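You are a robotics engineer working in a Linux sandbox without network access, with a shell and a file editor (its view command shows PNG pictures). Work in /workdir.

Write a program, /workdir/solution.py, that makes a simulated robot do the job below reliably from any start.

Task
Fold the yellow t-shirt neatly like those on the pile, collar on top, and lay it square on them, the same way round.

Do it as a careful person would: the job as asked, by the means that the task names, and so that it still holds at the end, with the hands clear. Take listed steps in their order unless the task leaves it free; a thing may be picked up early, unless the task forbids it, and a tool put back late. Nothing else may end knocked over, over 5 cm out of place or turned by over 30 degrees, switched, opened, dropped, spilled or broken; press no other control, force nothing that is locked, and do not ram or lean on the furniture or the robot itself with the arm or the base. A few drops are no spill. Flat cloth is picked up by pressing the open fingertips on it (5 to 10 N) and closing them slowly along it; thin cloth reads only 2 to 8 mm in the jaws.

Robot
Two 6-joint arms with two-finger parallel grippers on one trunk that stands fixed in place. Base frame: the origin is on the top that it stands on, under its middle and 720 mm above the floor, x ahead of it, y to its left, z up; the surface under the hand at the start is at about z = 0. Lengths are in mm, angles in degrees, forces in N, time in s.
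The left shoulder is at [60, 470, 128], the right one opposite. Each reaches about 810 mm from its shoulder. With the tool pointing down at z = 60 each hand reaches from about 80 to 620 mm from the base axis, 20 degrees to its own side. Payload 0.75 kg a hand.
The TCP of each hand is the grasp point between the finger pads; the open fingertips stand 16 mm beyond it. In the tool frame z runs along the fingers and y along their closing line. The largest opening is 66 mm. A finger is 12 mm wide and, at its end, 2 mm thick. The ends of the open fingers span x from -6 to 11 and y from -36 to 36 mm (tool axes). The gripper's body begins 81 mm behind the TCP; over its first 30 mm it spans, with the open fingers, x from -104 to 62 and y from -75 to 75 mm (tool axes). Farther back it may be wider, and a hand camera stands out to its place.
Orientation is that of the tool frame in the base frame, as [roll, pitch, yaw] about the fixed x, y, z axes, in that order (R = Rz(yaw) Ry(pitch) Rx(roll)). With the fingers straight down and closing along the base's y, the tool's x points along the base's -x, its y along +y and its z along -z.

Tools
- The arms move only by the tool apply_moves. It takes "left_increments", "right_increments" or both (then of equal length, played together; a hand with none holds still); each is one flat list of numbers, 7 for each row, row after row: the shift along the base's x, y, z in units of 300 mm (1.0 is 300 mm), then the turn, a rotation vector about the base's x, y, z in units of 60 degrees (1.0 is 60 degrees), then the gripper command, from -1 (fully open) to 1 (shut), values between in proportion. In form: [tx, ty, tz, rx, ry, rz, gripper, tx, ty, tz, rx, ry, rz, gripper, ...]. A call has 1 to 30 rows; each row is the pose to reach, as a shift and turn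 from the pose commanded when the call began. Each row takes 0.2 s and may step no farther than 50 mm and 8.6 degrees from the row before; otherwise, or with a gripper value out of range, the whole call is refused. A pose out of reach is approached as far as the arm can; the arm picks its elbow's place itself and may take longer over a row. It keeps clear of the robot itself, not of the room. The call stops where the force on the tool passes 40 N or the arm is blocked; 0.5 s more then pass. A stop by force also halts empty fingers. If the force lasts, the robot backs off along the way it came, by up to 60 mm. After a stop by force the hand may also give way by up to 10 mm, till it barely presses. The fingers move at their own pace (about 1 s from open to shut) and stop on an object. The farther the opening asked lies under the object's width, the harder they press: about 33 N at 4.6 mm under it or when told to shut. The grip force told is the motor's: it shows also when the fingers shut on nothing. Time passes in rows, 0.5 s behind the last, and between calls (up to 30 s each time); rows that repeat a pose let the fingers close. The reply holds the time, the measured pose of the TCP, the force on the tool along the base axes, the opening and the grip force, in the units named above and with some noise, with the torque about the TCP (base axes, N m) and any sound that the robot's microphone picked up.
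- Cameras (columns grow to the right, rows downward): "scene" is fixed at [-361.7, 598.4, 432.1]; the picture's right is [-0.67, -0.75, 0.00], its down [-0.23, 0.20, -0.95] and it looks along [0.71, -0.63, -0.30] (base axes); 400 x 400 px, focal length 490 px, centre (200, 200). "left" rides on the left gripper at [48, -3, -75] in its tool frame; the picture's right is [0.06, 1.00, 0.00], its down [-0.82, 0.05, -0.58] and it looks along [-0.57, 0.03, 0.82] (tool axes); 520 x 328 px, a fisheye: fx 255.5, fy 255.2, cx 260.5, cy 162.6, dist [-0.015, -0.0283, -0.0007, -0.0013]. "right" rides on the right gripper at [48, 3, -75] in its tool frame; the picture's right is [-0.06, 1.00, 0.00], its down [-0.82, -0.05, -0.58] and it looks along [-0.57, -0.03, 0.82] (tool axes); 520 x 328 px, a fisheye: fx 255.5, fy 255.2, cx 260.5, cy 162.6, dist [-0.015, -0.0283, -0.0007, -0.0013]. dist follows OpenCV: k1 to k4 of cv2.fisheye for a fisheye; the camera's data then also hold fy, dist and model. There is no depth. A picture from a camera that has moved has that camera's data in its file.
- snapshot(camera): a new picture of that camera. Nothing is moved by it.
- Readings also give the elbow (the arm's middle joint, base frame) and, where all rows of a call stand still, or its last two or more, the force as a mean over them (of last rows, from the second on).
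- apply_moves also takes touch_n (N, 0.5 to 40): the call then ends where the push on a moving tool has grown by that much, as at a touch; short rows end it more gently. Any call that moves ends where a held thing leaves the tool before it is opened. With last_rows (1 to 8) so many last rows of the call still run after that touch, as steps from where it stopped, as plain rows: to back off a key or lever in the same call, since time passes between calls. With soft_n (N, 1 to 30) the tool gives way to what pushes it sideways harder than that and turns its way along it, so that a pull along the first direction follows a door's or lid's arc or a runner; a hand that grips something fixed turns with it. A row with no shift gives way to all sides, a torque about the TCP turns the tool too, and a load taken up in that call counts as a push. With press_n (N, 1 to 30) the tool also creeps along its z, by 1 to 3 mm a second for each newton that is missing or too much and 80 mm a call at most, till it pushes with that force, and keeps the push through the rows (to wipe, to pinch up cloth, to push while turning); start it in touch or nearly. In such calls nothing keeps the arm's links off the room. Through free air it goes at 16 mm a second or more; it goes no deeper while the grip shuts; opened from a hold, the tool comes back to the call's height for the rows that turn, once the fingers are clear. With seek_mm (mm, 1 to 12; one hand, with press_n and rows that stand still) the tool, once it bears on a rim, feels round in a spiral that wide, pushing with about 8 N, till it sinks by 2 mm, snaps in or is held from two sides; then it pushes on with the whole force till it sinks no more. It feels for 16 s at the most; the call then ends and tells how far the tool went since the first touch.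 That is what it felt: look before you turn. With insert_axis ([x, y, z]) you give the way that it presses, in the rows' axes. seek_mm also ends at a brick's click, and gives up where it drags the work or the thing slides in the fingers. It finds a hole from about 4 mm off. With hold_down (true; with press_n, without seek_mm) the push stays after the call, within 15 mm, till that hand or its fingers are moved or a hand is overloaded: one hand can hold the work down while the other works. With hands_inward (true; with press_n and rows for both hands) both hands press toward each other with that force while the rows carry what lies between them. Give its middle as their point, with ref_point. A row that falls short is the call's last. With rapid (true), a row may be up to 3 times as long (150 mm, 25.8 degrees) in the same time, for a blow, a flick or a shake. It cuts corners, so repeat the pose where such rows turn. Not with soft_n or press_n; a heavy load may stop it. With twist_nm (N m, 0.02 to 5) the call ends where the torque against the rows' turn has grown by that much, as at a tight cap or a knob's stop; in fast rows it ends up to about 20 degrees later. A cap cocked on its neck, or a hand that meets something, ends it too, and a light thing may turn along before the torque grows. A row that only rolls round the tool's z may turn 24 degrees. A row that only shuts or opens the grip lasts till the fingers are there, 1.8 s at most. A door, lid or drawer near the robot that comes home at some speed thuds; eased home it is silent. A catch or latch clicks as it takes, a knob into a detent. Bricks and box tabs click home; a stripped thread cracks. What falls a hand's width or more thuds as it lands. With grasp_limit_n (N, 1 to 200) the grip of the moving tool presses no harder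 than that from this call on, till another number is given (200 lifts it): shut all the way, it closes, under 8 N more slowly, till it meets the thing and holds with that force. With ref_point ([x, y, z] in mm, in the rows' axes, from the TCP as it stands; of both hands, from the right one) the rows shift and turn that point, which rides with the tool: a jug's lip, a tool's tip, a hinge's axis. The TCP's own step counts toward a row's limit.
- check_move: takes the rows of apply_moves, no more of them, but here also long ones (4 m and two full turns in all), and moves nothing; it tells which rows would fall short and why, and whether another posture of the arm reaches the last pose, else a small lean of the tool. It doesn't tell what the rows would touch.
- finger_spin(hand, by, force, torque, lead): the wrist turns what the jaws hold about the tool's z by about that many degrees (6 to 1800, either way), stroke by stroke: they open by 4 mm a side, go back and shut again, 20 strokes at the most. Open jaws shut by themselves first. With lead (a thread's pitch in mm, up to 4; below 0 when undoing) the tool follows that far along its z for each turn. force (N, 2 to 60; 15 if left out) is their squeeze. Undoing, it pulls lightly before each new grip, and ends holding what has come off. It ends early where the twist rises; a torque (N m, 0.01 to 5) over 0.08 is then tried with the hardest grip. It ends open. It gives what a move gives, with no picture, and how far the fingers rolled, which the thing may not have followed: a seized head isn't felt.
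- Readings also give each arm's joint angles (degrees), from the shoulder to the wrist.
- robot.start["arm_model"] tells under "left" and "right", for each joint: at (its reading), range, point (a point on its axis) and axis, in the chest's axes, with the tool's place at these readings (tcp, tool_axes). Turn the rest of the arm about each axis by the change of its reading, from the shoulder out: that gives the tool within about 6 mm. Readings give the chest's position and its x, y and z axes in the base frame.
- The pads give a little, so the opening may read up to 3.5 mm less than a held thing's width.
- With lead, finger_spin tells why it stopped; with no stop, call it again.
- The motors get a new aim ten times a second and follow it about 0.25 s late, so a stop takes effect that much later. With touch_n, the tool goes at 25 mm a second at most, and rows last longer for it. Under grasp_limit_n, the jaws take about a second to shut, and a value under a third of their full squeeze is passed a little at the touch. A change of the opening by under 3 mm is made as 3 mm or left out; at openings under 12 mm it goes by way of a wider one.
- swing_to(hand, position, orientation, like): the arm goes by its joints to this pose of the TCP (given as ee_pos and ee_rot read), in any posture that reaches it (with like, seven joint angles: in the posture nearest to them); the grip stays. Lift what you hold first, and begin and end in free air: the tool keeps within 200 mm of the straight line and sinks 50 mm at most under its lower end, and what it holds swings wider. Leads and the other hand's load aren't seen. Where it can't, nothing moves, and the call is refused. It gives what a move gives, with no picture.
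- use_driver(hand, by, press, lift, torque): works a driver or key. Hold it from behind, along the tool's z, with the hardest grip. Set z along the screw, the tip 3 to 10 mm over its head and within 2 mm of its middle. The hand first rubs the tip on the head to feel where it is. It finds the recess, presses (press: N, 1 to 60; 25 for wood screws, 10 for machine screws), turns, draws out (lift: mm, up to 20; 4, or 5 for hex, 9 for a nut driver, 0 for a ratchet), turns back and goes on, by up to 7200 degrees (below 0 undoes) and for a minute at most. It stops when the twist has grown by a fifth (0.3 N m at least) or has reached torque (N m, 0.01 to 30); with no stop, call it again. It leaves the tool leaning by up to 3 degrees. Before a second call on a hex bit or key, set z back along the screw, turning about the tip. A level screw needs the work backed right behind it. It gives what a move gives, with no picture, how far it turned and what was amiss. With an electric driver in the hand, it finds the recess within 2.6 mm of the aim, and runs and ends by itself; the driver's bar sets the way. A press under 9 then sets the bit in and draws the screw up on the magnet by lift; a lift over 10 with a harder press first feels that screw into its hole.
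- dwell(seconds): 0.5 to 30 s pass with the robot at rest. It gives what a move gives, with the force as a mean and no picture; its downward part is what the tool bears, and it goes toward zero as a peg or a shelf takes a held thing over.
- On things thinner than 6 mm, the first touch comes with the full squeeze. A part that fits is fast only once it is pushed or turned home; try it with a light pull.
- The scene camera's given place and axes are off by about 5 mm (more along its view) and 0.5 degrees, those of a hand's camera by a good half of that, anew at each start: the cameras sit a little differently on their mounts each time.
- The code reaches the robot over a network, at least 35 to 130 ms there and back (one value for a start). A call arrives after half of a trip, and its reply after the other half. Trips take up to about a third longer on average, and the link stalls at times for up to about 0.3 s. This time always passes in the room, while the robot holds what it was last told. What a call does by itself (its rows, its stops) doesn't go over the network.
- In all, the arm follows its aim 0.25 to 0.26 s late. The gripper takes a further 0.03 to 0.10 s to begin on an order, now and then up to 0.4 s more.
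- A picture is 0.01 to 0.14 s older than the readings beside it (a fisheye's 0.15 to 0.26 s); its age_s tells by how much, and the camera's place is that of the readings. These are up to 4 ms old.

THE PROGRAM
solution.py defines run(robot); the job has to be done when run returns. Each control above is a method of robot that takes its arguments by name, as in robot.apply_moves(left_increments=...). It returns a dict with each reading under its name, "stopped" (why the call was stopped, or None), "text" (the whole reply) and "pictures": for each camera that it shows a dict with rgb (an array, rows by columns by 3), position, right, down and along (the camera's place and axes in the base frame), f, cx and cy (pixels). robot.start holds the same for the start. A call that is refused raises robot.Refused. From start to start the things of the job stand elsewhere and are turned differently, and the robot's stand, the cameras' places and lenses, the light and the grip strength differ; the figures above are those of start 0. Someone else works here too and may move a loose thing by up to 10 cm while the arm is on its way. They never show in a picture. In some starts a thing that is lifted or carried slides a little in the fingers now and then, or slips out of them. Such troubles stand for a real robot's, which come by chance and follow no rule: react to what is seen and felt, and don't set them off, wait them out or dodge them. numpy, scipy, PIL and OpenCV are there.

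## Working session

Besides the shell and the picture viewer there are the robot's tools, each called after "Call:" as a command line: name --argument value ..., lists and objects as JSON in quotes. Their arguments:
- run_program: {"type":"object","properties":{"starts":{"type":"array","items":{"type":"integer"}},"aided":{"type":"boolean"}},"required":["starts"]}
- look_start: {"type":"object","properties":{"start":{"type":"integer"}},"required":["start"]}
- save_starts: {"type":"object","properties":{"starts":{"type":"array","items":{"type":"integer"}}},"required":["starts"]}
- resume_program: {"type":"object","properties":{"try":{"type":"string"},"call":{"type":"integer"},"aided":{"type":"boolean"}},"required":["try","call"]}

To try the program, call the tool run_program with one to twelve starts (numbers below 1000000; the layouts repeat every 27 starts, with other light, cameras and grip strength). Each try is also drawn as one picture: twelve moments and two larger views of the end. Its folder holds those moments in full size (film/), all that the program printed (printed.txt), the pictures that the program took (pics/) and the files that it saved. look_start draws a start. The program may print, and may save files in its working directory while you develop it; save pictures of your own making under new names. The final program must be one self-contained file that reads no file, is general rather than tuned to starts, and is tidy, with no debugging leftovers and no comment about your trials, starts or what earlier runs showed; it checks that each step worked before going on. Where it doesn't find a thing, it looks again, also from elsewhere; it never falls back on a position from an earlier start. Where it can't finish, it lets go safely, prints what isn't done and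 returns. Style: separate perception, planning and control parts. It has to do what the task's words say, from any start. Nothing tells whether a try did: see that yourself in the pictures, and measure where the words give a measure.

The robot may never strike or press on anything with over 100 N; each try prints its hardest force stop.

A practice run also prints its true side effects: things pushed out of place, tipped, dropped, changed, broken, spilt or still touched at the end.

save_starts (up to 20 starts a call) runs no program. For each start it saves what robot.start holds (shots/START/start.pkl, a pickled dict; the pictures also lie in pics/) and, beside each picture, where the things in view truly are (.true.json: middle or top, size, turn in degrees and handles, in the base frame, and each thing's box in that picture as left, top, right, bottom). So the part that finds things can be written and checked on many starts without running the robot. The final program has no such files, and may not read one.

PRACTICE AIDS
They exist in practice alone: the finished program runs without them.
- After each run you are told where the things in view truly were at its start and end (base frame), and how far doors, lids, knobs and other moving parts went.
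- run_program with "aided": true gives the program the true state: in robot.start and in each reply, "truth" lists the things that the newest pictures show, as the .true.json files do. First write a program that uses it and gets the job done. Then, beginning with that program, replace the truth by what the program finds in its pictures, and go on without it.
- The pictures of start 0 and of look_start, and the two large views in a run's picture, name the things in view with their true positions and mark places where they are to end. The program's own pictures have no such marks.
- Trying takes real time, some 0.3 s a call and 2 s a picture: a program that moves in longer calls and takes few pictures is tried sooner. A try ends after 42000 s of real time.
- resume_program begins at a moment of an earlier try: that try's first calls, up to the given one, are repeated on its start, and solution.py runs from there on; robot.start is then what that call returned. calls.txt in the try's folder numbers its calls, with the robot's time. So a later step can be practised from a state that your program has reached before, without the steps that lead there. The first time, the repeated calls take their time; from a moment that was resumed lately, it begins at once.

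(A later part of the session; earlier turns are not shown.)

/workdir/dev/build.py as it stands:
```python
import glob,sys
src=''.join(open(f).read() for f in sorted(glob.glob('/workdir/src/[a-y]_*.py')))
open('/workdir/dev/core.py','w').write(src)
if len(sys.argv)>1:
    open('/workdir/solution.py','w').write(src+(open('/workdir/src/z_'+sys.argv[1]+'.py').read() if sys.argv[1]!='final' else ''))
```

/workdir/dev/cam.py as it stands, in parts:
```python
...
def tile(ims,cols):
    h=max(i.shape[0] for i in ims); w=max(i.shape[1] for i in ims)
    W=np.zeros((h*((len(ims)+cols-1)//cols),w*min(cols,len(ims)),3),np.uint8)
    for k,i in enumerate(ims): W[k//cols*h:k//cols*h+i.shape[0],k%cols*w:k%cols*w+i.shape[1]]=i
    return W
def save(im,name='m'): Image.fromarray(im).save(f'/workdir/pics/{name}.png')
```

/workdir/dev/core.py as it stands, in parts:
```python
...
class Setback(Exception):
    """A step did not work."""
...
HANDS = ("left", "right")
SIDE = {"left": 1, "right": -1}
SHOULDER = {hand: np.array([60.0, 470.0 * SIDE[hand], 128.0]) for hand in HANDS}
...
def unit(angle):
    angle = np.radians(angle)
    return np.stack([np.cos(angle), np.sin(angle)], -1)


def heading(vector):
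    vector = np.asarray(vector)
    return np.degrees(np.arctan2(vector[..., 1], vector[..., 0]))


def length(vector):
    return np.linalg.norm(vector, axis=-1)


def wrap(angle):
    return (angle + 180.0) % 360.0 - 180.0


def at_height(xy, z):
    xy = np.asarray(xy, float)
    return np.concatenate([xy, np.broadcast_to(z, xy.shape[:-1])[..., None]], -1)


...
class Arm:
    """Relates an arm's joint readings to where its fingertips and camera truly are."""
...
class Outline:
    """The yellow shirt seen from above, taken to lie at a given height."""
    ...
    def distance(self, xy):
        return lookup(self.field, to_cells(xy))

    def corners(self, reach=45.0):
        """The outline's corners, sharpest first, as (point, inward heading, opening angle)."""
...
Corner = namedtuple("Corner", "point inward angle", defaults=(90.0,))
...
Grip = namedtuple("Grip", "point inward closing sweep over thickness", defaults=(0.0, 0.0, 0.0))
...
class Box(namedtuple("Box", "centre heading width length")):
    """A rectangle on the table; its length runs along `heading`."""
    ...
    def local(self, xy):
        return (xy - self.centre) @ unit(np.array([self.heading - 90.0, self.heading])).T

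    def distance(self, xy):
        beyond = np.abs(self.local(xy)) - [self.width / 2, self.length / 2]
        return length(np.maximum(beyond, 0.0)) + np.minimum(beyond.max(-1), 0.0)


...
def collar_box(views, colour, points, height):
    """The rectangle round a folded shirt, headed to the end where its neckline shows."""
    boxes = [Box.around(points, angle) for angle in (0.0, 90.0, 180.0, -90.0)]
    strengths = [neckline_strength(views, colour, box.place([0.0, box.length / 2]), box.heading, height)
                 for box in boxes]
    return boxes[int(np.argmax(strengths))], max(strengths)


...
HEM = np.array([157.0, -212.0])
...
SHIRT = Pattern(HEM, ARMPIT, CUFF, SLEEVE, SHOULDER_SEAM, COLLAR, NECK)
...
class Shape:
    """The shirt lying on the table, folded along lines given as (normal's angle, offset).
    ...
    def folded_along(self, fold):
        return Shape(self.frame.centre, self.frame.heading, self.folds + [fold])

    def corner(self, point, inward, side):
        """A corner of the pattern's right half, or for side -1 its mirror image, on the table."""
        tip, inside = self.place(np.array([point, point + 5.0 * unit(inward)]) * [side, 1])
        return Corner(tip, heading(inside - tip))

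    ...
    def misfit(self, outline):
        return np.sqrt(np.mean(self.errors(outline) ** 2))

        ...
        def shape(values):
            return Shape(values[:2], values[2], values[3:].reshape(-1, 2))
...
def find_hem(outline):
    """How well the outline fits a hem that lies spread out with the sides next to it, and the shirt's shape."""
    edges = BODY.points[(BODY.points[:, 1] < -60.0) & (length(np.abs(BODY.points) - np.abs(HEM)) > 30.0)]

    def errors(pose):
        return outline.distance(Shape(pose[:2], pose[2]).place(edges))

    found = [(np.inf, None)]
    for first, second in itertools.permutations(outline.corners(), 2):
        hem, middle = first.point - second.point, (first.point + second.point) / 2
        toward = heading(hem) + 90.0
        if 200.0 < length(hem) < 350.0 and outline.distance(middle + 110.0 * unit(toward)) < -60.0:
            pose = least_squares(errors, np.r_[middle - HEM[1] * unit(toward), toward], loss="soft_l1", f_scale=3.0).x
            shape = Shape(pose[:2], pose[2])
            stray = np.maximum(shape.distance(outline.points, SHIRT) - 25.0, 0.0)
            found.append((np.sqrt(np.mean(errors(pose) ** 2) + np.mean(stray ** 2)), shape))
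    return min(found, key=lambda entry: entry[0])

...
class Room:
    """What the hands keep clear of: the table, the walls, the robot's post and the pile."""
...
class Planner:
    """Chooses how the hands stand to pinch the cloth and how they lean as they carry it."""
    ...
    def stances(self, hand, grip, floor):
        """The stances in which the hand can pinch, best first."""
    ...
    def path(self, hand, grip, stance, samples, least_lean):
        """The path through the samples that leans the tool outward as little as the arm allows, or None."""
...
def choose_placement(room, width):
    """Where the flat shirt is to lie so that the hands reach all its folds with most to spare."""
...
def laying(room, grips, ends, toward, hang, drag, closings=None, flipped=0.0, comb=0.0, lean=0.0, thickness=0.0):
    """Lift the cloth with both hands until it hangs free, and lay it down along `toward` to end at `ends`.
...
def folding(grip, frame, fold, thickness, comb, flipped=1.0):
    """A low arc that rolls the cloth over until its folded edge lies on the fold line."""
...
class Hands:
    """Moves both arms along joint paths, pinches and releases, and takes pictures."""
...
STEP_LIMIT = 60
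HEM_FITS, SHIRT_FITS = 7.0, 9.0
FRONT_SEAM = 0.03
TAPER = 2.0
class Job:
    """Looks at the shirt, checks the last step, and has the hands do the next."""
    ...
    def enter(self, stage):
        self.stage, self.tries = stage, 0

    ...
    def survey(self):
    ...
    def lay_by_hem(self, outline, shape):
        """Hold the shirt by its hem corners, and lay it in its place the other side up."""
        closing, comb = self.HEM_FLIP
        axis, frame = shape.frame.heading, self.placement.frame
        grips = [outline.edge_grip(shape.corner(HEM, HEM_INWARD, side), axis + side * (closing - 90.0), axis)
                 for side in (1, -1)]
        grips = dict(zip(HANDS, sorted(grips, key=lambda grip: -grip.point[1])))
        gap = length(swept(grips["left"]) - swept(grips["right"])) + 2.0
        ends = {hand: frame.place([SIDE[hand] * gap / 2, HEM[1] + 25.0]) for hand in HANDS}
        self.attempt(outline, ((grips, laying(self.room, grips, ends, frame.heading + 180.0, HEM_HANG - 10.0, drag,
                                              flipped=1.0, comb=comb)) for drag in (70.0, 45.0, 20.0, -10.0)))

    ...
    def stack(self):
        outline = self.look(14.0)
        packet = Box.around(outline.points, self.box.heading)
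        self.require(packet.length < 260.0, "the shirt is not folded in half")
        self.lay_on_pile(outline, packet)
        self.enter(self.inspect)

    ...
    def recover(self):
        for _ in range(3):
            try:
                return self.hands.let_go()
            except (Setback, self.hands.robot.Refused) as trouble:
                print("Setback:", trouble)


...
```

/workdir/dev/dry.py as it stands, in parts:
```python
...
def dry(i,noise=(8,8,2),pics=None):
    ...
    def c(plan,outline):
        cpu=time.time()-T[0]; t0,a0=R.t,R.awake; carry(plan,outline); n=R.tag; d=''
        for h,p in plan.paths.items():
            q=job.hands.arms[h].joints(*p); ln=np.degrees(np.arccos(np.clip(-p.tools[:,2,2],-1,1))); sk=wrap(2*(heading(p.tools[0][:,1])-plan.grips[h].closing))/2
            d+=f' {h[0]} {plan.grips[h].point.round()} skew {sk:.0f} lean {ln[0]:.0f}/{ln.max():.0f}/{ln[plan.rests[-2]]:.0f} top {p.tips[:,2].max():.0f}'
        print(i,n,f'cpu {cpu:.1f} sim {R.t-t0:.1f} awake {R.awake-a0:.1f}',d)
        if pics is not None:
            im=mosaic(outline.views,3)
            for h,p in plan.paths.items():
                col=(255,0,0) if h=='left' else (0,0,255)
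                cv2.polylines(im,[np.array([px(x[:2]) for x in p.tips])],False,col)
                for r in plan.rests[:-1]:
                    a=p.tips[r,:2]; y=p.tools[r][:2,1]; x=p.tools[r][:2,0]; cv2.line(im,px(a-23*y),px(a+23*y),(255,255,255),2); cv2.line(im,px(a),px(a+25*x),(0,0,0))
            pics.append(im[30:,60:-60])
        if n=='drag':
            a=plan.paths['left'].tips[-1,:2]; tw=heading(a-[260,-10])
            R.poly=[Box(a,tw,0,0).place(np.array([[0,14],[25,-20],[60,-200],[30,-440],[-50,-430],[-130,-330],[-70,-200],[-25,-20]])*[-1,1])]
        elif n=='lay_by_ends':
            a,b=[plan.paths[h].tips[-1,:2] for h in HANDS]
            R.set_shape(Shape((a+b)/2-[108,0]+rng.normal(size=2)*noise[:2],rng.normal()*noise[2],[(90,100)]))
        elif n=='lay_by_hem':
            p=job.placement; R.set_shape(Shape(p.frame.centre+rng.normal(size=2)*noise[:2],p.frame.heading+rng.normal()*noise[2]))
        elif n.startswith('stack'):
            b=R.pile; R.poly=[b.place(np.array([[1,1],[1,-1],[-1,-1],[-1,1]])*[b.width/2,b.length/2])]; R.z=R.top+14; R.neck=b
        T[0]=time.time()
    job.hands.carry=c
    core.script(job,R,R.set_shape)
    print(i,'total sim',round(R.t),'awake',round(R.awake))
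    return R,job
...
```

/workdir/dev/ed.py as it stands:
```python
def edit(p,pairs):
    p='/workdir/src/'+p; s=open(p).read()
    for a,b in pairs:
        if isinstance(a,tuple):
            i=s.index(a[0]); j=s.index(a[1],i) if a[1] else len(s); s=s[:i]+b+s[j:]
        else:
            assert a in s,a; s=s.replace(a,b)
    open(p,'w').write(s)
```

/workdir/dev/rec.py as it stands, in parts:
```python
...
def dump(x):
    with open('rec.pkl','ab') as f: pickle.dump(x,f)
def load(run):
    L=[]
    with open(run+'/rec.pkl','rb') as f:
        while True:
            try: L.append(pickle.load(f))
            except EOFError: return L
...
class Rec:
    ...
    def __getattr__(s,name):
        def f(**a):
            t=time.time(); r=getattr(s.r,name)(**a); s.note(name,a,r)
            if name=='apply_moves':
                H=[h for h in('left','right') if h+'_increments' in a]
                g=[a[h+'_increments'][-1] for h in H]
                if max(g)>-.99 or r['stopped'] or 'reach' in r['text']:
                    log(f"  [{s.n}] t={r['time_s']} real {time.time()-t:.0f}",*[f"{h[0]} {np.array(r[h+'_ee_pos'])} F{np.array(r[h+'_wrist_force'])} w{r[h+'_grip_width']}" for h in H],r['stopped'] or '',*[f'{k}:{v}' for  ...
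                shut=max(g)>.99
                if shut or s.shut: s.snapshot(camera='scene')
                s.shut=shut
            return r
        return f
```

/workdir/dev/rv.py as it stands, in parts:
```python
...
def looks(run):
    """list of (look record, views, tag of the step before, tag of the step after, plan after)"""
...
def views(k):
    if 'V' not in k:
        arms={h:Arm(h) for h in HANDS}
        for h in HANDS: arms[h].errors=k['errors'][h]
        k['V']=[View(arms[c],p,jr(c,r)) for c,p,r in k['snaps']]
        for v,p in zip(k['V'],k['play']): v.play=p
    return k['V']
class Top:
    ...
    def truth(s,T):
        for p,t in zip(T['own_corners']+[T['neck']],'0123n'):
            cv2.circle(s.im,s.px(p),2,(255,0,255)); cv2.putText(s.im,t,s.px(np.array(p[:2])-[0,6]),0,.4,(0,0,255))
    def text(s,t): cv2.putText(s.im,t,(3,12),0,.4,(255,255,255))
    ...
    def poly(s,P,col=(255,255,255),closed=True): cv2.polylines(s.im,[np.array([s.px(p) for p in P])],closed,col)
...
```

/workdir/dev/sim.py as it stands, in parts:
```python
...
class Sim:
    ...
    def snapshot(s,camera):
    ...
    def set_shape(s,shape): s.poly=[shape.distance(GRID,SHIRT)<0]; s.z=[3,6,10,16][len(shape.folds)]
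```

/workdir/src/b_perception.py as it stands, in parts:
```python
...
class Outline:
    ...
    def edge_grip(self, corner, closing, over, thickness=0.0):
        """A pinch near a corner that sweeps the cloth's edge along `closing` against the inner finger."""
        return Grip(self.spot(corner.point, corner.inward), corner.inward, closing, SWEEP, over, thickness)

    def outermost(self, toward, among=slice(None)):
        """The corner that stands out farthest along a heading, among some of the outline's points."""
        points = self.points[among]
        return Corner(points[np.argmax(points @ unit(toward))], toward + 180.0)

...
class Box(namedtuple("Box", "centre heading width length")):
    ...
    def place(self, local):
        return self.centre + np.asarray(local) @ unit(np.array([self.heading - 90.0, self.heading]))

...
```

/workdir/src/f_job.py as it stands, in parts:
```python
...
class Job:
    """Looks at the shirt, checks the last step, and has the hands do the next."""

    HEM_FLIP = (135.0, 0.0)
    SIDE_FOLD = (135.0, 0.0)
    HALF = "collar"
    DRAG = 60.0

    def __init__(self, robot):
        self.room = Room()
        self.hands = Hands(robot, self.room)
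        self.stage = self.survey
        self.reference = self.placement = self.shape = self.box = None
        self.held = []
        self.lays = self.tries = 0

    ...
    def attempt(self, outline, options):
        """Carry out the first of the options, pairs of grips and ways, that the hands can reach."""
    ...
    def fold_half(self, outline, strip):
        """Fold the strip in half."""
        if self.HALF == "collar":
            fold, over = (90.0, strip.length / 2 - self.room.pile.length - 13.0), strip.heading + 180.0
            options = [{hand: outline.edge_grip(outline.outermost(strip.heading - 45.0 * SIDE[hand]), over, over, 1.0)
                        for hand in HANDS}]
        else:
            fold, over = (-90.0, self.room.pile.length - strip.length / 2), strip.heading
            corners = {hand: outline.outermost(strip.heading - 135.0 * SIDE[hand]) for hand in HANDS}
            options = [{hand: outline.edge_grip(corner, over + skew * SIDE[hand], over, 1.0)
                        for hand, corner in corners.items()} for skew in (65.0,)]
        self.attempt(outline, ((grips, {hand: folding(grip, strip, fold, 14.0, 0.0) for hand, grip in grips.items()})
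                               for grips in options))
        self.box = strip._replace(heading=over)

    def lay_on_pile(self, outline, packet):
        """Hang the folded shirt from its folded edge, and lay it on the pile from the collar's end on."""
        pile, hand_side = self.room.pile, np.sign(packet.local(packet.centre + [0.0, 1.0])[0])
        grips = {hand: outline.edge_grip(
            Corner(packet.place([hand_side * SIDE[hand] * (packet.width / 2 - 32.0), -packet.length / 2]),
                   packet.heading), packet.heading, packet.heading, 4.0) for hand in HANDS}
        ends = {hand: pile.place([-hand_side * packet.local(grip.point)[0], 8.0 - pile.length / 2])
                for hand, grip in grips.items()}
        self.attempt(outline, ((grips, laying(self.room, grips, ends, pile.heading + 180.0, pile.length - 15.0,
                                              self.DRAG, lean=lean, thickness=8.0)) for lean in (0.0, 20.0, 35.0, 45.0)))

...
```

View /workdir/pics/a.png

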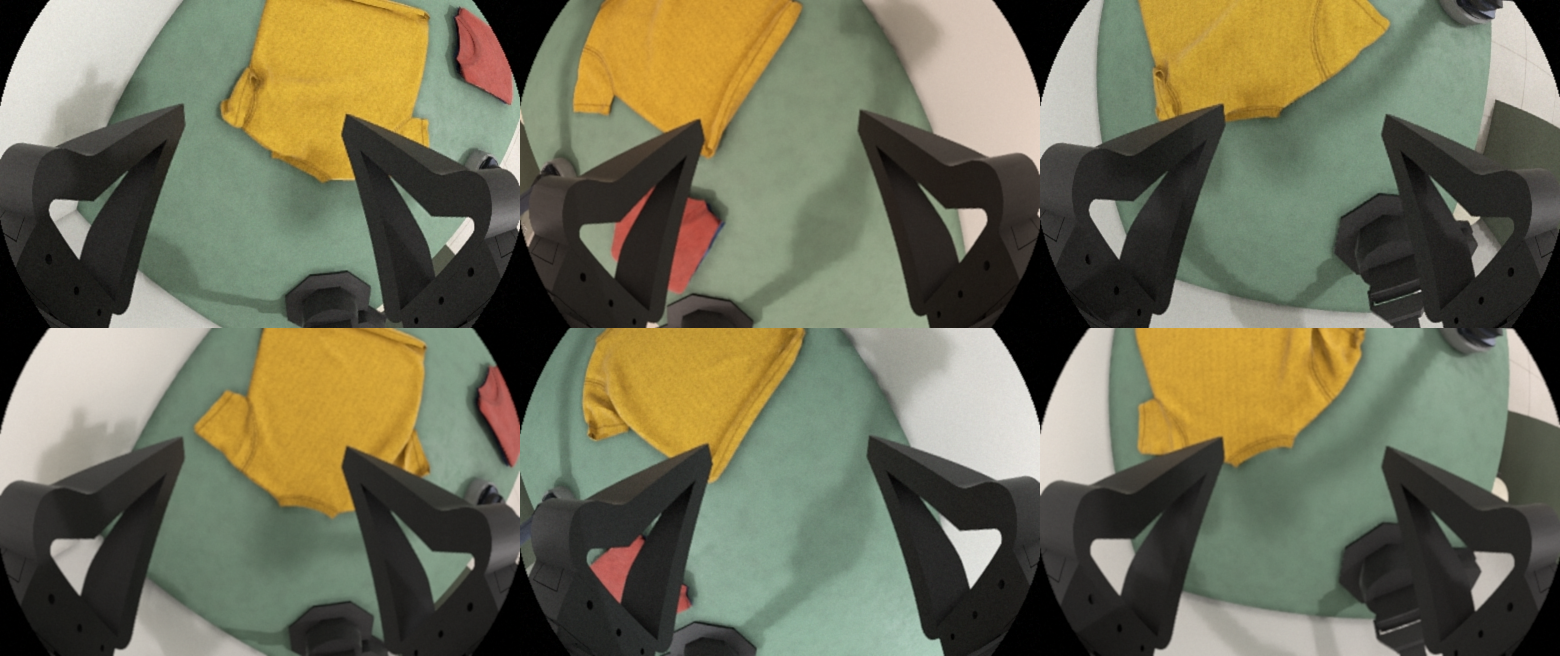

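```bash
cd /workdir/dev && python3 - <<'EOF'
from rv import *
import pickle
O=pickle.load(open('/tmp/outl19.pkl','rb')); ims=[]
for s,i in [(15,2),(1,2),(21,5),(15,3),(0,2)]:
    k=looks(f'/workdir/runs/019_start{s}')[i]; o=O[s,i][1]; m,f=find_hem(o)
    t=Top(views(k),3,x=(100,700),y=(-230,390),res=1.65); t.truth(k['truth']); t.poly(o.points,(255,0,0)); t.poly(f.place(SHIRT.points)); t.text(f'{s} {m:.1f}'); ims.append(t.im)
save(tile(ims,5),'a')
EOF
```

```text
(no output)
```

View /workdir/pics/a.png

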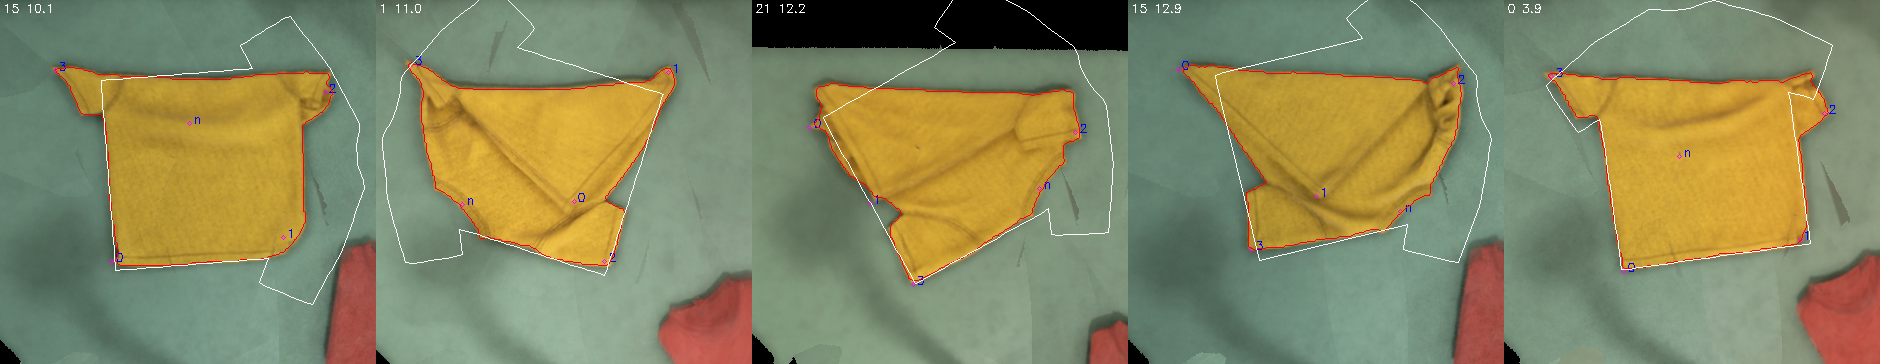

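```bash
cd /workdir/dev && cat > /tmp/e2.py <<'EOF'
import sys; sys.path.insert(0,'/workdir/dev')
from ed import edit
edit('c_shape.py',[
(('    for first, second in itertools.permutations(outline.corners(), 2):','            shape = Shape(pose[:2], pose[2])'),
'''    for corner, side in itertools.product(outline.corners(), (1, -1)):
        toward = corner.inward - 45.0 * side
        centre = Shape(corner.point, toward).place(-HEM * [side, 1])
        if outline.distance(Shape(centre, toward).place([0.0, -100.0])) < -60.0:
            pose = least_squares(errors, np.r_[centre, toward], loss="soft_l1", f_scale=3.0).x
'''),
('> 30.0)]','> 40.0)]'),
])
edit('f_job.py',[('HEM_FITS, SHIRT_FITS = 7.0, 9.0','HEM_FITS, SHIRT_FITS = 7.0, 14.0'),
('axis + side * (closing - 90.0), axis)','axis + side * (closing - 90.0), axis)')])
EOF
python3 /tmp/e2.py && cat > ../src/z_a.py <<'EOF'

import sys,os; sys.path.insert(0,'/workdir/dev')
import rec,time,traceback
print=rec.log
def pick(stage,options):
    k=0
    while True:
        try: os.close(os.open(f'/workdir/locks/{stage}_{k}',os.O_CREAT|os.O_EXCL)); break
        except FileExistsError: k+=1
    print('VARIANT',stage,options[k%len(options)]); return options[k%len(options)]
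class Dev(Job):
    picked=None
    def variant(self,name,options):
        self.picked=self.picked or {}
        if name not in self.picked: self.picked[name]=pick(name,options)
        return self.picked[name]
    def look(self,height):
        o=Job.look(self,height)
        rec.dump(dict(kind='look',n=self.hands.robot.n,height=height,nviews=len(o.views),play=[v.play for v in o.views],errors={h:a.errors for h,a in self.hands.arms.items()},points=o.points,truth=self.hands.robot.Y,pile=tuple(self.room.pile),top=self.room.pile_top,walls=self.room.walls,shape=self.shape and (tuple(self.shape.frame),self.shape.folds)))
        return o
    def require(self,c,t):
        if not c:
            print('REQUIRE',t)
            if self.stage==self.fold_sides: self.enter(self.halve); raise Setback(t)
    def lay_by_hem(self,*a):
        self.HEM_FLIP=self.variant('flip',[(135.,0.),(135.,30.),(90.,30.)]); Job.lay_by_hem(self,*a)
    def fold_side(self,outline,fold,*a):
        self.SIDE_FOLD=self.variant('side',[(135.,0.),(135.,30.),(180.,0.),(180.,30.)]); print(' fold',np.round(fold,1),a,'shape',self.shape.frame.centre,round(self.shape.frame.heading,1),np.ravel(self.shape.folds),round(self.shape.misfit(outline),1)); Job.fold_side(self,outline,fold,*a)
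    def fold_half(self,o,b):
        self.HALF=self.variant('half',['collar','hem']); print(' strip',np.r_[b.centre,b[1:]])
        try: Job.fold_half(self,o,b)
        except Unreachable: self.picked['half']='collar'; raise
    def lay_on_pile(self,o,b):
        self.DRAG=self.variant('drag',[50.,50.,75.,75.]); print(' packet',np.r_[b.centre,b[1:]]); Job.lay_on_pile(self,o,b)
    def inspect(self):
        R=self.hands.robot; R.snapshot(camera='scene'); o=self.look(self.room.pile_top+14.); p=self.room.pile
        b,seam=collar_box(o.views,'yellow',o.points,self.room.pile_top+20.)
        print('on the pile:',p.local(b.centre),np.round([wrap(b.heading-p.heading),b.width,b.length,100*seam],1),R.Y); self.stage=None
def traced(name):
    f=getattr(Dev,name)
    def g(self,*a,**k):
        print('STEP',name,'call',self.hands.robot.n,'real',round(time.time()-self.hands.robot.t0)); self.hands.robot.tag=name; return f(self,*a,**k)
    setattr(Dev,name,g)
for name in('drag','lay_by_hem','lay_by_ends','fold_side','fold_half','lay_on_pile'): traced(name)
_carry=Hands.carry
def carry(self,plan,outline):
    z=next(iter(plan.paths.values())).tips[:,2]; r=list(plan.rests)
    if self.robot.tag=='lay_on_pile': r.insert(2,r[1]+int(np.argmax(z[r[1]:]<170)))
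    if self.robot.tag in('fold_half',): r.insert(1,int(.55*r[1]))
    plan=plan._replace(rests=r)
    rec.dump(dict(kind='plan',n=self.robot.n,tag=self.robot.tag,paths={h:tuple(p) for h,p in plan.paths.items()},rests=plan.rests,grips={h:tuple(c) for h,c in plan.grips.items()})); return _carry(self,plan,outline)
Hands.carry=carry
_shift=Outline.shift_in
def shift_in(self,*a):
    s=_shift(self,*a); print('  shift',s); return s
Outline.shift_in=shift_in
def script(job,R):
    job.survey(); print('pile',np.r_[job.room.pile.centre,job.room.pile[1:]],job.room.pile_top,'placement',job.placement.frame[:2]); bad=0
    while job.stage and bad<6:
        if time.time()-R.t0>(2700 if job.stage==job.spread else 4700): job.look(3.); return
        try: job.stage()
        except (Setback,R.Refused) as e: print('SETBACK',e); bad+=1; job.recover()
def run(robot):
    R=rec.Rec(robot)
    try: script(Dev(R),R)
    except Exception: print(traceback.format_exc())
EOF
python3 - <<'EOF'
s=open('/workdir/dev/rec.py').read()
s=s.replace("""                if shut or s.shut: s.snapshot(camera='scene')
""","""                if shut or s.shut:
                    s.snapshot(camera='scene')
                    if s.tag not in('drag','lay_by_ends'):
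                        for h in H: s.snapshot(camera=h)
""")
open('/workdir/dev/rec.py','w').write(s)
s=open('/workdir/dev/dry.py').read()
s=s.replace("""        elif n.startswith('stack'):""","""        elif n=='fold_side':
            R.shape=R.shape.folded_along([(-TAPER,86.),(180+TAPER,86.)][len(R.shape.folds)]); R.set_shape(R.shape)
        elif n=='fold_half':
            R.set_shape(R.shape.folded_along((90.,-15.) if job.HALF=='collar' else (-90.,10.)))
        elif n=='lay_on_pile':""").replace("p=job.placement; R.set_shape(Shape(p.frame.centre+rng.normal(size=2)*noise[:2],p.frame.heading+rng.normal()*noise[2]))","p=job.placement; R.shape=Shape(p.frame.centre+rng.normal(size=2)*noise[:2],p.frame.heading+rng.normal()*noise[2]); R.set_shape(R.shape)").replace("core.script(job,R,R.set_shape)","core.script(job,R)")
open('/workdir/dev/dry.py','w').write(s)
EOF
python3 build.py a && python3 - <<'EOF'
import sys; sys.path.insert(0,'/workdir/dev')
from core import *
import pickle
O=pickle.load(open('/tmp/outl19.pkl','rb'))
print([(s,i,b[:9],round(float(find_hem(o)[0]),1)) for (s,i),(b,o) in O.items() if b!='lay_by_hem'])
EOF
rm -f ../locks/*; python3 dry.py 6 2 2>&1 | cut -c1-230
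```

```text
[(0, 1, 'drag', 26.3), (0, 2, 'lay_by_en', 3.9), (1, 1, 'drag', 21.3), (1, 2, 'lay_by_en', 11.0), (1, 3, 'lay_by_en', 2.9), (2, 1, 'drag', inf), (2, 2, 'lay_by_en', 2.7), (3, 1, 'drag', 24.7), (3, 2, 'lay_by_en', 3.9), (4, 1, 'drag', inf), (4, 2, 'lay_by_en', 3.8), (5, 1, 'drag', 24.6), (5, 2, 'lay_by_en', 4.2), (6, 1, 'drag', 24.7), (6, 2, 'lay_by_en', 3.0), (10, 1, 'drag', 31.2), (10, 2, 'lay_by_en', 4.6), (15, 1, 'drag', 24.5), (15, 2, 'lay_by_en', 3.6), (15, 3, 'lay_by_en', 12.6), (15, 4, 'drag', 43.4), (15, 5, 'lay_by_en', 14.2), (15, 6, 'lay_by_en', 14.4), (15, 7, 'lay_by_en', 14.1), (15, 8, 'lay_by_en', 14.3), (17, 1, 'drag', inf), (17, 2, 'lay_by_en', 3.1), (21, 1, 'drag', inf), (21, 2, 'lay_by_en', inf), (21, 3, 'lay_by_en', 20.4), (21, 4, 'drag', inf), (21, 5, 'lay_by_en', 12.6), (22, 1, 'drag', inf), (22, 2, 'lay_by_en', 2.3)]
pile [ 136.8 -155.4   -1.5  179.9  218.2] 38.0 placement (array([376.,  84.]), np.float64(117.5))
6 drag cpu 12.5 sim 16.9 awake 13.2  l [ 92. 274.] skew 0 lean 35/65/0 top 520
6 lay_by_ends cpu 2.8 sim 16.2 awake 10.8  l [560. 347.] skew 0 lean 0/0/0 top 340 r [329.  -4.] skew 0 lean 0/20/17 top 340
VARIANT flip (135.0, 0.0)
6 lay_by_hem cpu 2.7 sim 19.2 awake 14.0  l [302. 295.] skew 0 lean 0/40/35 top 425 r [276.   3.] skew 0 lean 0/90/0 top 425
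VARIANT side (135.0, 0.0)
 fold [-2.  85.9] (np.True_, np.True_) shape [374.7  92.1] 120.2 [] 0.7
6 fold_side cpu 1.1 sim 14.2 awake 8.6  l [522. 293.] skew 0 lean 0/0/0 top 90 r [602.  -9.] skew -10 lean 42/42/13 top 82
 fold [182.   87.9] (np.True_, np.True_) shape [375.7  92.5] 120.1 [-1.9 84. ] 0.6
6 fold_side cpu 1.2 sim 16.4 awake 7.8  l [128.  64.] skew 0 lean 0/0/0 top 90 r [ 350. -156.] skew 0 lean 0/0/0 top 82
VARIANT half collar
 strip [376.4  90.4 120.3 184.  420.9]
6 fold_half cpu 1.2 sim 18.6 awake 10.2  l [351. 294.] skew 0 lean 0/50/45 top 90 r [211. 213.] skew 10 lean 42/42/30 top 90
VARIANT drag 50.0
 packet [438.8 -17.3 300.2 183.9 222.8]
6 lay_on_pile cpu 5.8 sim 18.2 awake 12.2  l [434. 104.] skew -10 lean 0/30/3 top 266 r [336.  47.] skew -20 lean 35/39/30 top 266
on the pile: [-0.4 -0.1] [  0.2 182.4 221.4  12.5] None
6 total sim 303 awake 77
pile [ 172.1 -217.3  -12.8  178.2  216.2] 41.0 placement (array([384.,  76.]), np.float64(120.0))
2 drag cpu 12.7 sim 16.9 awake 13.2  l [135. 269.] skew 0 lean 21/65/0 top 520
2 lay_by_ends cpu 1.3 sim 18.6 awake 10.8  l [560. 348.] skew 0 lean 0/0/0 top 340 r [329.  -4.] skew 0 lean 0/15/10 top 340
VARIANT flip (135.0, 30.0)
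2 lay_by_hem cpu 1.2 sim 22.2 awake 14.4  l [283. 216.] skew 0 lean 0/50/45 top 425 r [279. -78.] skew 0 lean 0/85/0 top 425
VARIANT side (135.0, 30.0)
 fold [-2.  85.1] (np.True_, np.True_) shape [364.6  90.3] 122.2 [] 0.6
2 fold_side cpu 1.1 sim 14.4 awake 8.8  l [503. 296.] skew 0 lean 0/0/0 top 90 r [596.  -2.] skew -10 lean 42/42/18 top 82
 fold [182.   86.4] (np.True_, np.True_) shape [365.4  90.7] 122.2 [-1.9 83.8] 0.5
2 fold_side cpu 1.1 sim 13.8 awake 8.4  l [119.  53.] skew 0 lean 21/21/0 top 90 r [ 349. -159.] skew 0 lean 0/0/0 top 82
VARIANT half hem
 strip [365.5  88.6 122.3 184.5 421.9]
SETBACK the hands cannot reach the shirt as it lies
 strip [365.6  88.  122.3 184.2 420.5]
2 fold_half cpu 4.1 sim 18.4 awake 10.2  l [333. 291.] skew 0 lean 0/45/45 top 90 r [197. 206.] skew 10 lean 42/42/30 top 90
VARIANT drag 50.0
 packet [432.2 -16.5 302.3 183.9 222.5]
2 lay_on_pile cpu 5.5 sim 17.4 awake 12.4  l [422. 104.] skew 0 lean 7/55/30 top 267 r [326.  44.] skew -20 lean 28/36/15 top 267
on the pile: [ 0.3 -0.9] [ -0.5 181.3 220.9  10.9] None
2 total sim 293 awake 78
```

```bash
cd /workdir/dev && cat > /tmp/t3.py <<'EOF'
import sys; sys.path.insert(0,'/workdir/dev')
from core import *
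import pickle
np.set_printoptions(precision=0,suppress=True,linewidth=200)
arms,V,pile,top,walls=pickle.load(open('/tmp/cal_2.pkl','rb'))
room=Room(); room.walls=walls; room.pile,room.pile_top=pile,top
P=Planner({h:Arm(h) for h in HANDS},room)
for c,hd in [((376,84),117.5),((366,88),122.),((384,76),120.),((360,60),110.)]:
    strip=Box(np.array(c,float),hd,184,422)
    for up in (10,30):
      for sk in (45,65,90):
        grips={h:Grip(strip.place([SIDE[h]*68,-211+up]),hd+45*SIDE[h],hd+sk*SIDE[h],20.,hd,1.) for h in HANDS}
        ways={h:folding(g,strip,(-90.,9.),14.,0.) for h,g in grips.items()}
        s=f'{c} {hd} up {up} sk {sk} reach {length(grips["left"].point-SHOULDER["left"][:2]):.0f}'
        for hs in (['left'],['right'],HANDS):
            try: p=P.carry({h:grips[h] for h in hs},{h:ways[h] for h in hs}); s+=' ok'+str([round(wrap(2*(heading(p.paths[h].tools[0][:,1])-grips[h].closing))/2) for h in hs])
            except Unreachable: s+=f' NO({len(P.stances(hs[0],grips[hs[0]],1.))})'
        print(s)
EOF
python3 /tmp/t3.py
```

```text
(376, 84) 117.5 up 10 sk 45 reach 710 ok[30] ok[0] NO(18)
(376, 84) 117.5 up 10 sk 65 reach 710 ok[10] ok[0] NO(18)
(376, 84) 117.5 up 10 sk 90 reach 710 ok[0] ok[0] NO(16)
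(376, 84) 117.5 up 30 sk 45 reach 691 ok[20] ok[0] NO(31)
(376, 84) 117.5 up 30 sk 65 reach 691 ok[0] ok[0] NO(31)
(376, 84) 117.5 up 30 sk 90 reach 691 ok[0] ok[0] NO(27)
(366, 88) 122.0 up 10 sk 45 reach 698 ok[20] ok[0] NO(27)
(366, 88) 122.0 up 10 sk 65 reach 698 ok[0] ok[0] NO(27)
(366, 88) 122.0 up 10 sk 90 reach 698 ok[0] ok[0] NO(22)
(366, 88) 122.0 up 30 sk 45 reach 679 ok[10] ok[0] ok[10, 10]
(366, 88) 122.0 up 30 sk 65 reach 679 ok[0] ok[0] NO(45)
(366, 88) 122.0 up 30 sk 90 reach 679 ok[0] ok[0] NO(43)
(384, 76) 120.0 up 10 sk 45 reach 720 ok[40] ok[0] NO(9)
(384, 76) 120.0 up 10 sk 65 reach 720 ok[20] ok[0] NO(9)
(384, 76) 120.0 up 10 sk 90 reach 720 ok[0] ok[0] NO(9)
(384, 76) 120.0 up 30 sk 45 reach 701 ok[20] ok[0] NO(24)
(384, 76) 120.0 up 30 sk 65 reach 701 ok[0] ok[0] NO(24)
(384, 76) 120.0 up 30 sk 90 reach 701 ok[0] ok[0] NO(24)
(360, 60) 110.0 up 10 sk 45 reach 720 ok[40] ok[0] NO(9)
(360, 60) 110.0 up 10 sk 65 reach 720 ok[20] ok[0] NO(9)
(360, 60) 110.0 up 10 sk 90 reach 720 ok[0] ok[0] NO(9)
(360, 60) 110.0 up 30 sk 45 reach 701 ok[30] ok[0] NO(24)
(360, 60) 110.0 up 30 sk 65 reach 701 ok[10] ok[0] NO(24)
(360, 60) 110.0 up 30 sk 90 reach 701 ok[0] ok[0] NO(24)
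```

```bash
cd /workdir/dev && cat > /tmp/e3.py <<'EOF'
import sys; sys.path.insert(0,'/workdir/dev')
from ed import edit
edit('f_job.py',[
(('            corners = {hand: outline.outermost(strip.heading - 135.0','        self.box = strip'),
'''            options = [{"right": outline.edge_grip(Corner(strip.place([0.0, -strip.length / 2]), over), over, over)}]
        self.attempt(outline, ((grips, {hand: folding(grip, strip, fold, 12.0, self.COMB)
                                        for hand, grip in grips.items()}) for grips in options))
'''),
('    DRAG = 60.0\n','    DRAG, COMB = 60.0, 0.0\n'),
(('        grips = {hand: outline.edge_grip(\n','        ends = {hand: pile.place'),
'''        grips = {}
        for hand in HANDS:
            side = hand_side * SIDE[hand]
            corner = packet.local(outline.outermost(packet.heading - 135.0 * side).point) - [14.0 * side, 0.0]
            grips[hand] = outline.edge_grip(Corner(packet.place(corner), packet.heading), packet.heading,
                                            packet.heading, 4.0)
'''),
])
edit('z_a.py',[("self.HALF=self.variant('half',['collar','hem']); print(","self.HALF,self.COMB=self.variant('half',[('collar',0.),('hem',0.),('collar',30.)]); print("),
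("self.picked['half']='collar'","self.picked['half']=('collar',0.)"),("[50.,50.,75.,75.]","[50.,75.]")])
EOF
python3 /tmp/e3.py; python3 build.py a; rm -f ../locks/*; (python3 dry.py 5 10 21 > /tmp/d1.txt 2>&1 & sleep 3; python3 dry.py 14 0 4 > /tmp/d2.txt 2>&1; wait); cat /tmp/d1.txt /tmp/d2.txt | grep -v -E "drag cpu|by_ends|^ fold|VARIANT (drag|side)|strip|packet|total" | cut -c1-200
```

```text
pile [  55.9 -175.8  -11.9  178.1  217.8] 44.0 placement (array([360.,  60.]), np.float64(110.0))
VARIANT flip (135.0, 30.0)
5 lay_by_hem cpu 5.6 sim 22.0 awake 14.2  l [238. 211.] skew 0 lean 0/50/45 top 425 r [234. -80.] skew 0 lean 0/85/0 top 425
5 fold_side cpu 1.2 sim 14.0 awake 8.4  l [542. 242.] skew 0 lean 0/0/0 top 90 r [571. -70.] skew 0 lean 35/35/15 top 82
5 fold_side cpu 1.2 sim 13.8 awake 8.2  l [115.  84.] skew 0 lean 0/0/0 top 90 r [ 297. -171.] skew 0 lean 0/0/0 top 82
VARIANT half ('hem', 0.0)
5 fold_half cpu 1.2 sim 13.3 awake 9.0  r [ 436. -127.] skew 0 lean 0/55/52 top 90
5 lay_on_pile cpu 6.5 sim 17.0 awake 12.4  l [423.  86.] skew -10 lean 0/40/23 top 272 r [307.  43.] skew 0 lean 28/35/30 top 272
on the pile: [-0.2 -0.4] [  0.2 180.2 220.9  12.8] None
pile [  85.9 -204.9   16.8  178.1  216.4] 41.0 placement (array([376.,  84.]), np.float64(117.5))
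VARIANT flip (90.0, 30.0)
10 lay_by_hem cpu 1.3 sim 20.6 awake 13.8  l [275. 243.] skew 0 lean 0/50/40 top 425 r [267. -50.] skew 0 lean 0/85/0 top 425
10 fold_side cpu 1.2 sim 13.8 awake 8.0  l [532. 276.] skew 0 lean 0/0/0 top 90 r [602. -28.] skew -40 lean 42/42/13 top 82
10 fold_side cpu 1.3 sim 14.8 awake 7.4  l [130.  65.] skew 0 lean 0/0/0 top 90 r [ 343. -165.] skew 0 lean 0/0/0 top 82
VARIANT half ('collar', 30.0)
10 fold_half cpu 1.3 sim 18.8 awake 10.4  l [362. 284.] skew 0 lean 7/50/45 top 90 r [220. 211.] skew 20 lean 42/42/30 top 90
10 lay_on_pile cpu 17.0 sim 20.8 awake 12.6  l [442.  93.] skew 0 lean 21/54/53 top 267 r [333.  35.] skew 0 lean 35/37/5 top 267
on the pile: [-0.1 -0.9] [  0.  181.9 219.   12.7] None
pile [  57.2 -251.4   -6.2  181.   220.6] 38.0 placement (array([360.,  60.]), np.float64(110.0))
VARIANT flip (135.0, 0.0)
21 lay_by_hem cpu 5.1 sim 21.6 awake 13.8  l [260. 241.] skew 0 lean 0/45/40 top 425 r [242. -51.] skew -0 lean 0/85/0 top 425
21 fold_side cpu 1.0 sim 17.4 awake 8.6  l [558. 225.] skew 0 lean 21/21/0 top 90 r [576. -86.] skew 50 lean 35/35/15 top 82
21 fold_side cpu 1.3 sim 14.8 awake 7.6  l [127.  82.] skew 0 lean 0/0/0 top 90 r [ 299. -179.] skew 0 lean 0/0/0 top 82
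VARIANT half ('collar', 0.0)
21 fold_half cpu 1.1 sim 18.8 awake 10.2  l [390. 263.] skew 0 lean 7/60/60 top 90 r [238. 211.] skew 30 lean 42/42/30 top 90
SETBACK the hands cannot reach the shirt as it lies
SETBACK the hands cannot reach the shirt as it lies
SETBACK the hands cannot reach the shirt as it lies
SETBACK the hands cannot reach the shirt as it lies
SETBACK the hands cannot reach the shirt as it lies
SETBACK the hands cannot reach the shirt as it lies
pile [  -3.3 -177.3   -8.5  179.5  219.9] 44.0 placement (array([304.,  12.]), np.float64(92.5))
VARIANT flip (135.0, 0.0)
14 lay_by_hem cpu 1.2 sim 22.4 awake 14.6  l [203. 229.] skew -0 lean 0/50/45 top 425 r [186. -63.] skew 0 lean 0/95/0 top 425
14 fold_side cpu 1.1 sim 13.2 awake 8.0  l [498. 129.] skew 10 lean 21/21/0 top 90 r [ 444. -180.] skew 0 lean 0/0/0 top 82
14 fold_side cpu 2.9 sim 13.2 awake 7.8  l [46. 89.] skew 0 lean 14/14/0 top 90 r [ 152. -205.] skew 0 lean 0/0/0 top 82
VARIANT half ('collar', 0.0)
14 fold_half cpu 1.5 sim 17.0 awake 10.2  l [343. 203.] skew 0 lean 0/55/55 top 90 r [184. 189.] skew 30 lean 35/39/30 top 90
SETBACK the hands cannot reach the shirt as it lies
SETBACK the hands cannot reach the shirt as it lies
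SETBACK the hands cannot reach the shirt as it lies
SETBACK the hands cannot reach the shirt as it lies
SETBACK the hands cannot reach the shirt as it lies
SETBACK the hands cannot reach the shirt as it lies
pile [ 156.9 -214.6   28.3  177.7  215.3] 41.0 placement (array([376.,  84.]), np.float64(117.5))
VARIANT flip (135.0, 30.0)
0 lay_by_hem cpu 2.4 sim 19.8 awake 14.4  l [277. 240.] skew 0 lean 0/45/40 top 425 r [284. -52.] skew 0 lean 0/90/0 top 425
0 fold_side cpu 1.0 sim 14.0 awake 8.2  l [530. 276.] skew 0 lean 0/0/0 top 90 r [601. -29.] skew 0 lean 42/42/13 top 82
0 fold_side cpu 1.0 sim 16.4 awake 7.8  l [130.  60.] skew 0 lean 0/0/0 top 90 r [ 344. -168.] skew 0 lean 0/0/0 top 82
VARIANT half ('hem', 0.0)
0 fold_half cpu 1.0 sim 18.7 awake 9.0  r [ 476. -104.] skew 0 lean 0/55/52 top 90
SETBACK the hands cannot reach the shirt as it lies
SETBACK the hands cannot reach the shirt as it lies
SETBACK the hands cannot reach the shirt as it lies
SETBACK the hands cannot reach the shirt as it lies
SETBACK the hands cannot reach the shirt as it lies
SETBACK the hands cannot reach the shirt as it lies
pile [ 141.  -234.8    3.   177.6  217.8] 38.0 placement (array([376.,  84.]), np.float64(117.5))
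VARIANT flip (90.0, 30.0)
4 lay_by_hem cpu 1.1 sim 20.8 awake 14.0  l [266. 203.] skew 0 lean 0/50/40 top 425 r [283. -89.] skew 0 lean 0/85/0 top 425
4 fold_side cpu 1.1 sim 14.2 awake 8.4  l [537. 265.] skew 0 lean 0/0/0 top 90 r [604. -41.] skew 0 lean 42/42/18 top 82
4 fold_side cpu 1.1 sim 16.8 awake 8.2  l [133.  55.] skew 0 lean 0/0/0 top 90 r [ 345. -177.] skew 0 lean 0/0/0 top 82
VARIANT half ('collar', 30.0)
4 fold_half cpu 1.2 sim 18.8 awake 10.4  l [367. 274.] skew 0 lean 0/55/50 top 90 r [224. 199.] skew 10 lean 42/42/30 top 90
SETBACK the hands cannot reach the shirt as it lies
SETBACK the hands cannot reach the shirt as it lies
SETBACK the hands cannot reach the shirt as it lies
SETBACK the hands cannot reach the shirt as it lies
SETBACK the hands cannot reach the shirt as it lies
SETBACK the hands cannot reach the shirt as it lies
```

```bash
cd /workdir/dev && cat > /tmp/t4.py <<'EOF'
import sys; sys.path.insert(0,'/workdir/dev')
from core import *
import pickle,time
np.set_printoptions(precision=0,suppress=True,linewidth=200)
def setup(i):
    arms,V,pile,top,walls=pickle.load(open(f'/tmp/cal_{i}.pkl','rb'))
    room=Room(); room.walls=walls; room.pile,room.pile_top=pile,top
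    return room,Planner({h:Arm(h) for h in HANDS},room),choose_placement(room,180).frame
def F(room,frame,lean,drag=60.,half=68.):
    packet=Box(frame.place([0,-125.]),frame.heading+180,184,220); pile=room.pile
    grips={h:Grip(packet.place([-SIDE[h]*half,-105.]),packet.heading,packet.heading,20.,packet.heading,4.) for h in HANDS}
    ends={h:pile.place([-SIDE[h]*half,8-pile.length/2]) for h in HANDS}
    return grips,laying(room,grips,ends,pile.heading+180,pile.length-15,drag,lean=lean,thickness=8.),ends
if __name__=='__main__':
  for i in (0,2,3,4,5,6,10,14,15,17,21,22):
    room,P,frame=setup(i); s=f'{i:2d} {room.pile.centre} {room.pile.heading:4.0f}'
    for lean in (0,20,35,45):
        grips,ways,ends=F(room,frame,lean)
        if lean==0: s+=f" L{ends['left']} {length(ends['left']-SHOULDER['left'][:2]):.0f} R {length(ends['right']-SHOULDER['right'][:2]):.0f}"
        s+=' |'
        for hs in (['left'],['right'],HANDS):
            try: p=P.carry({h:grips[h] for h in hs},{h:ways[h] for h in hs}); s+=' ok'
            except Unreachable: s+=' NO'
    print(s)
EOF
python3 /tmp/t4.py
```

```text
 0 [ 157. -215.]   28 L[  37. -202.] 673 R 154 | ok NO NO | ok NO NO | ok NO NO | ok NO NO
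 2 [ 172. -217.]  -13 L[  89. -129.] 600 R 208 | ok ok ok | ok ok ok | ok ok ok | ok ok ok
 3 [ 146. -236.]   19 L[  27. -204.] 675 R 137 | ok NO NO | ok NO NO | ok NO NO | ok NO NO
 4 [ 141. -235.]    3 L[  37. -173.] 643 R 162 | ok NO NO | ok NO NO | ok NO NO | ok NO NO
 5 [  56. -176.]  -12 L[-29. -89.] 566 R 274 | NO ok NO | ok ok ok | ok ok ok | ok ok ok
 6 [ 137. -156.]   -2 L[ 37. -85.] 555 R 251 | ok ok NO | ok ok ok | ok ok ok | ok ok ok
10 [  86. -205.]   17 L[ -30. -169.] 645 R 178 | NO ok NO | ok ok NO | ok ok ok | ok ok ok
14 [  -3. -178.]   -8 L[-94. -95.] 586 R 297 | NO ok NO | NO ok NO | NO ok NO | NO ok NO
15 [ 178. -250.]  -10 L[  90. -165.] 636 R 171 | ok NO NO | ok NO NO | ok NO NO | ok NO NO
17 [  63. -222.]   -2 L[ -36. -150.] 628 R 210 | NO ok NO | ok ok NO | ok ok NO | ok ok NO
21 [  57. -251.]   -6 L[ -37. -173.] 650 R 197 | NO NO NO | ok NO NO | ok NO NO | ok NO NO
22 [  77. -262.]   -7 L[ -17. -182.] 657 R 179 | NO NO NO | ok NO NO | ok NO NO | ok NO NO
```

```bash
cd /workdir/dev && cat > /tmp/t5.py <<'EOF'
import sys; sys.path.insert(0,'/workdir/dev')
from rv import *
import pickle
arms,V,pile,top,walls=pickle.load(open('/tmp/cal_14.pkl','rb'))
def proj(v,P):
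    lens,rays=v.picture,v.rays(P); r=length(rays[...,:2])+1e-9; a=np.arctan2(r,rays[...,2]); b=a*np.polyval(np.r_[np.asarray(lens['dist'])[::-1],1.],a**2)
    return np.stack([lens['cx']+lens['f']*b/r*rays[...,0],lens['cy']+lens['fy']*b/r*rays[...,1]],-1)
ims=[]; A=np.arange(0,361,10.)
for v in V:
    for c,rings in (((0,0),[(55,0,0),(55,40,0),(55,100,0),(25,150,-21),(25,250,-51)]),((60,-470),[(85,0,0),(85,80,0),(85,160,0)]),((60,470),[(85,0,0),(85,80,0),(85,160,0)])):
        p=proj(v,np.array([*c,60.]))
        if 60<p[0]<460 and 50<p[1]<280 and length(v.pose()[0][:2]-c)<420:
            im=cv2.resize(np.ascontiguousarray((255*(v.picture['rgb']/255.)**.55).astype(np.uint8)),None,fx=2,fy=2)
            for r,z,dx in rings: cv2.polylines(im,[(2*proj(v,at_height(np.array(c)+[dx,0]+r*unit(A),z))).astype(np.int32)],False,(255,0,0))
            x,y=np.clip(2*p,[200,200],[840,456]).astype(int); im=im[y-200:y+200,x-200:x+200].copy(); cv2.putText(im,f'{c} from {v.pose()[0].round()}',(3,14),0,.45,(0,0,255)); ims.append(im)
print(len(ims)); save(tile(ims[:8],4),'a')
EOF
python3 /tmp/t5.py
```

```text
5
```

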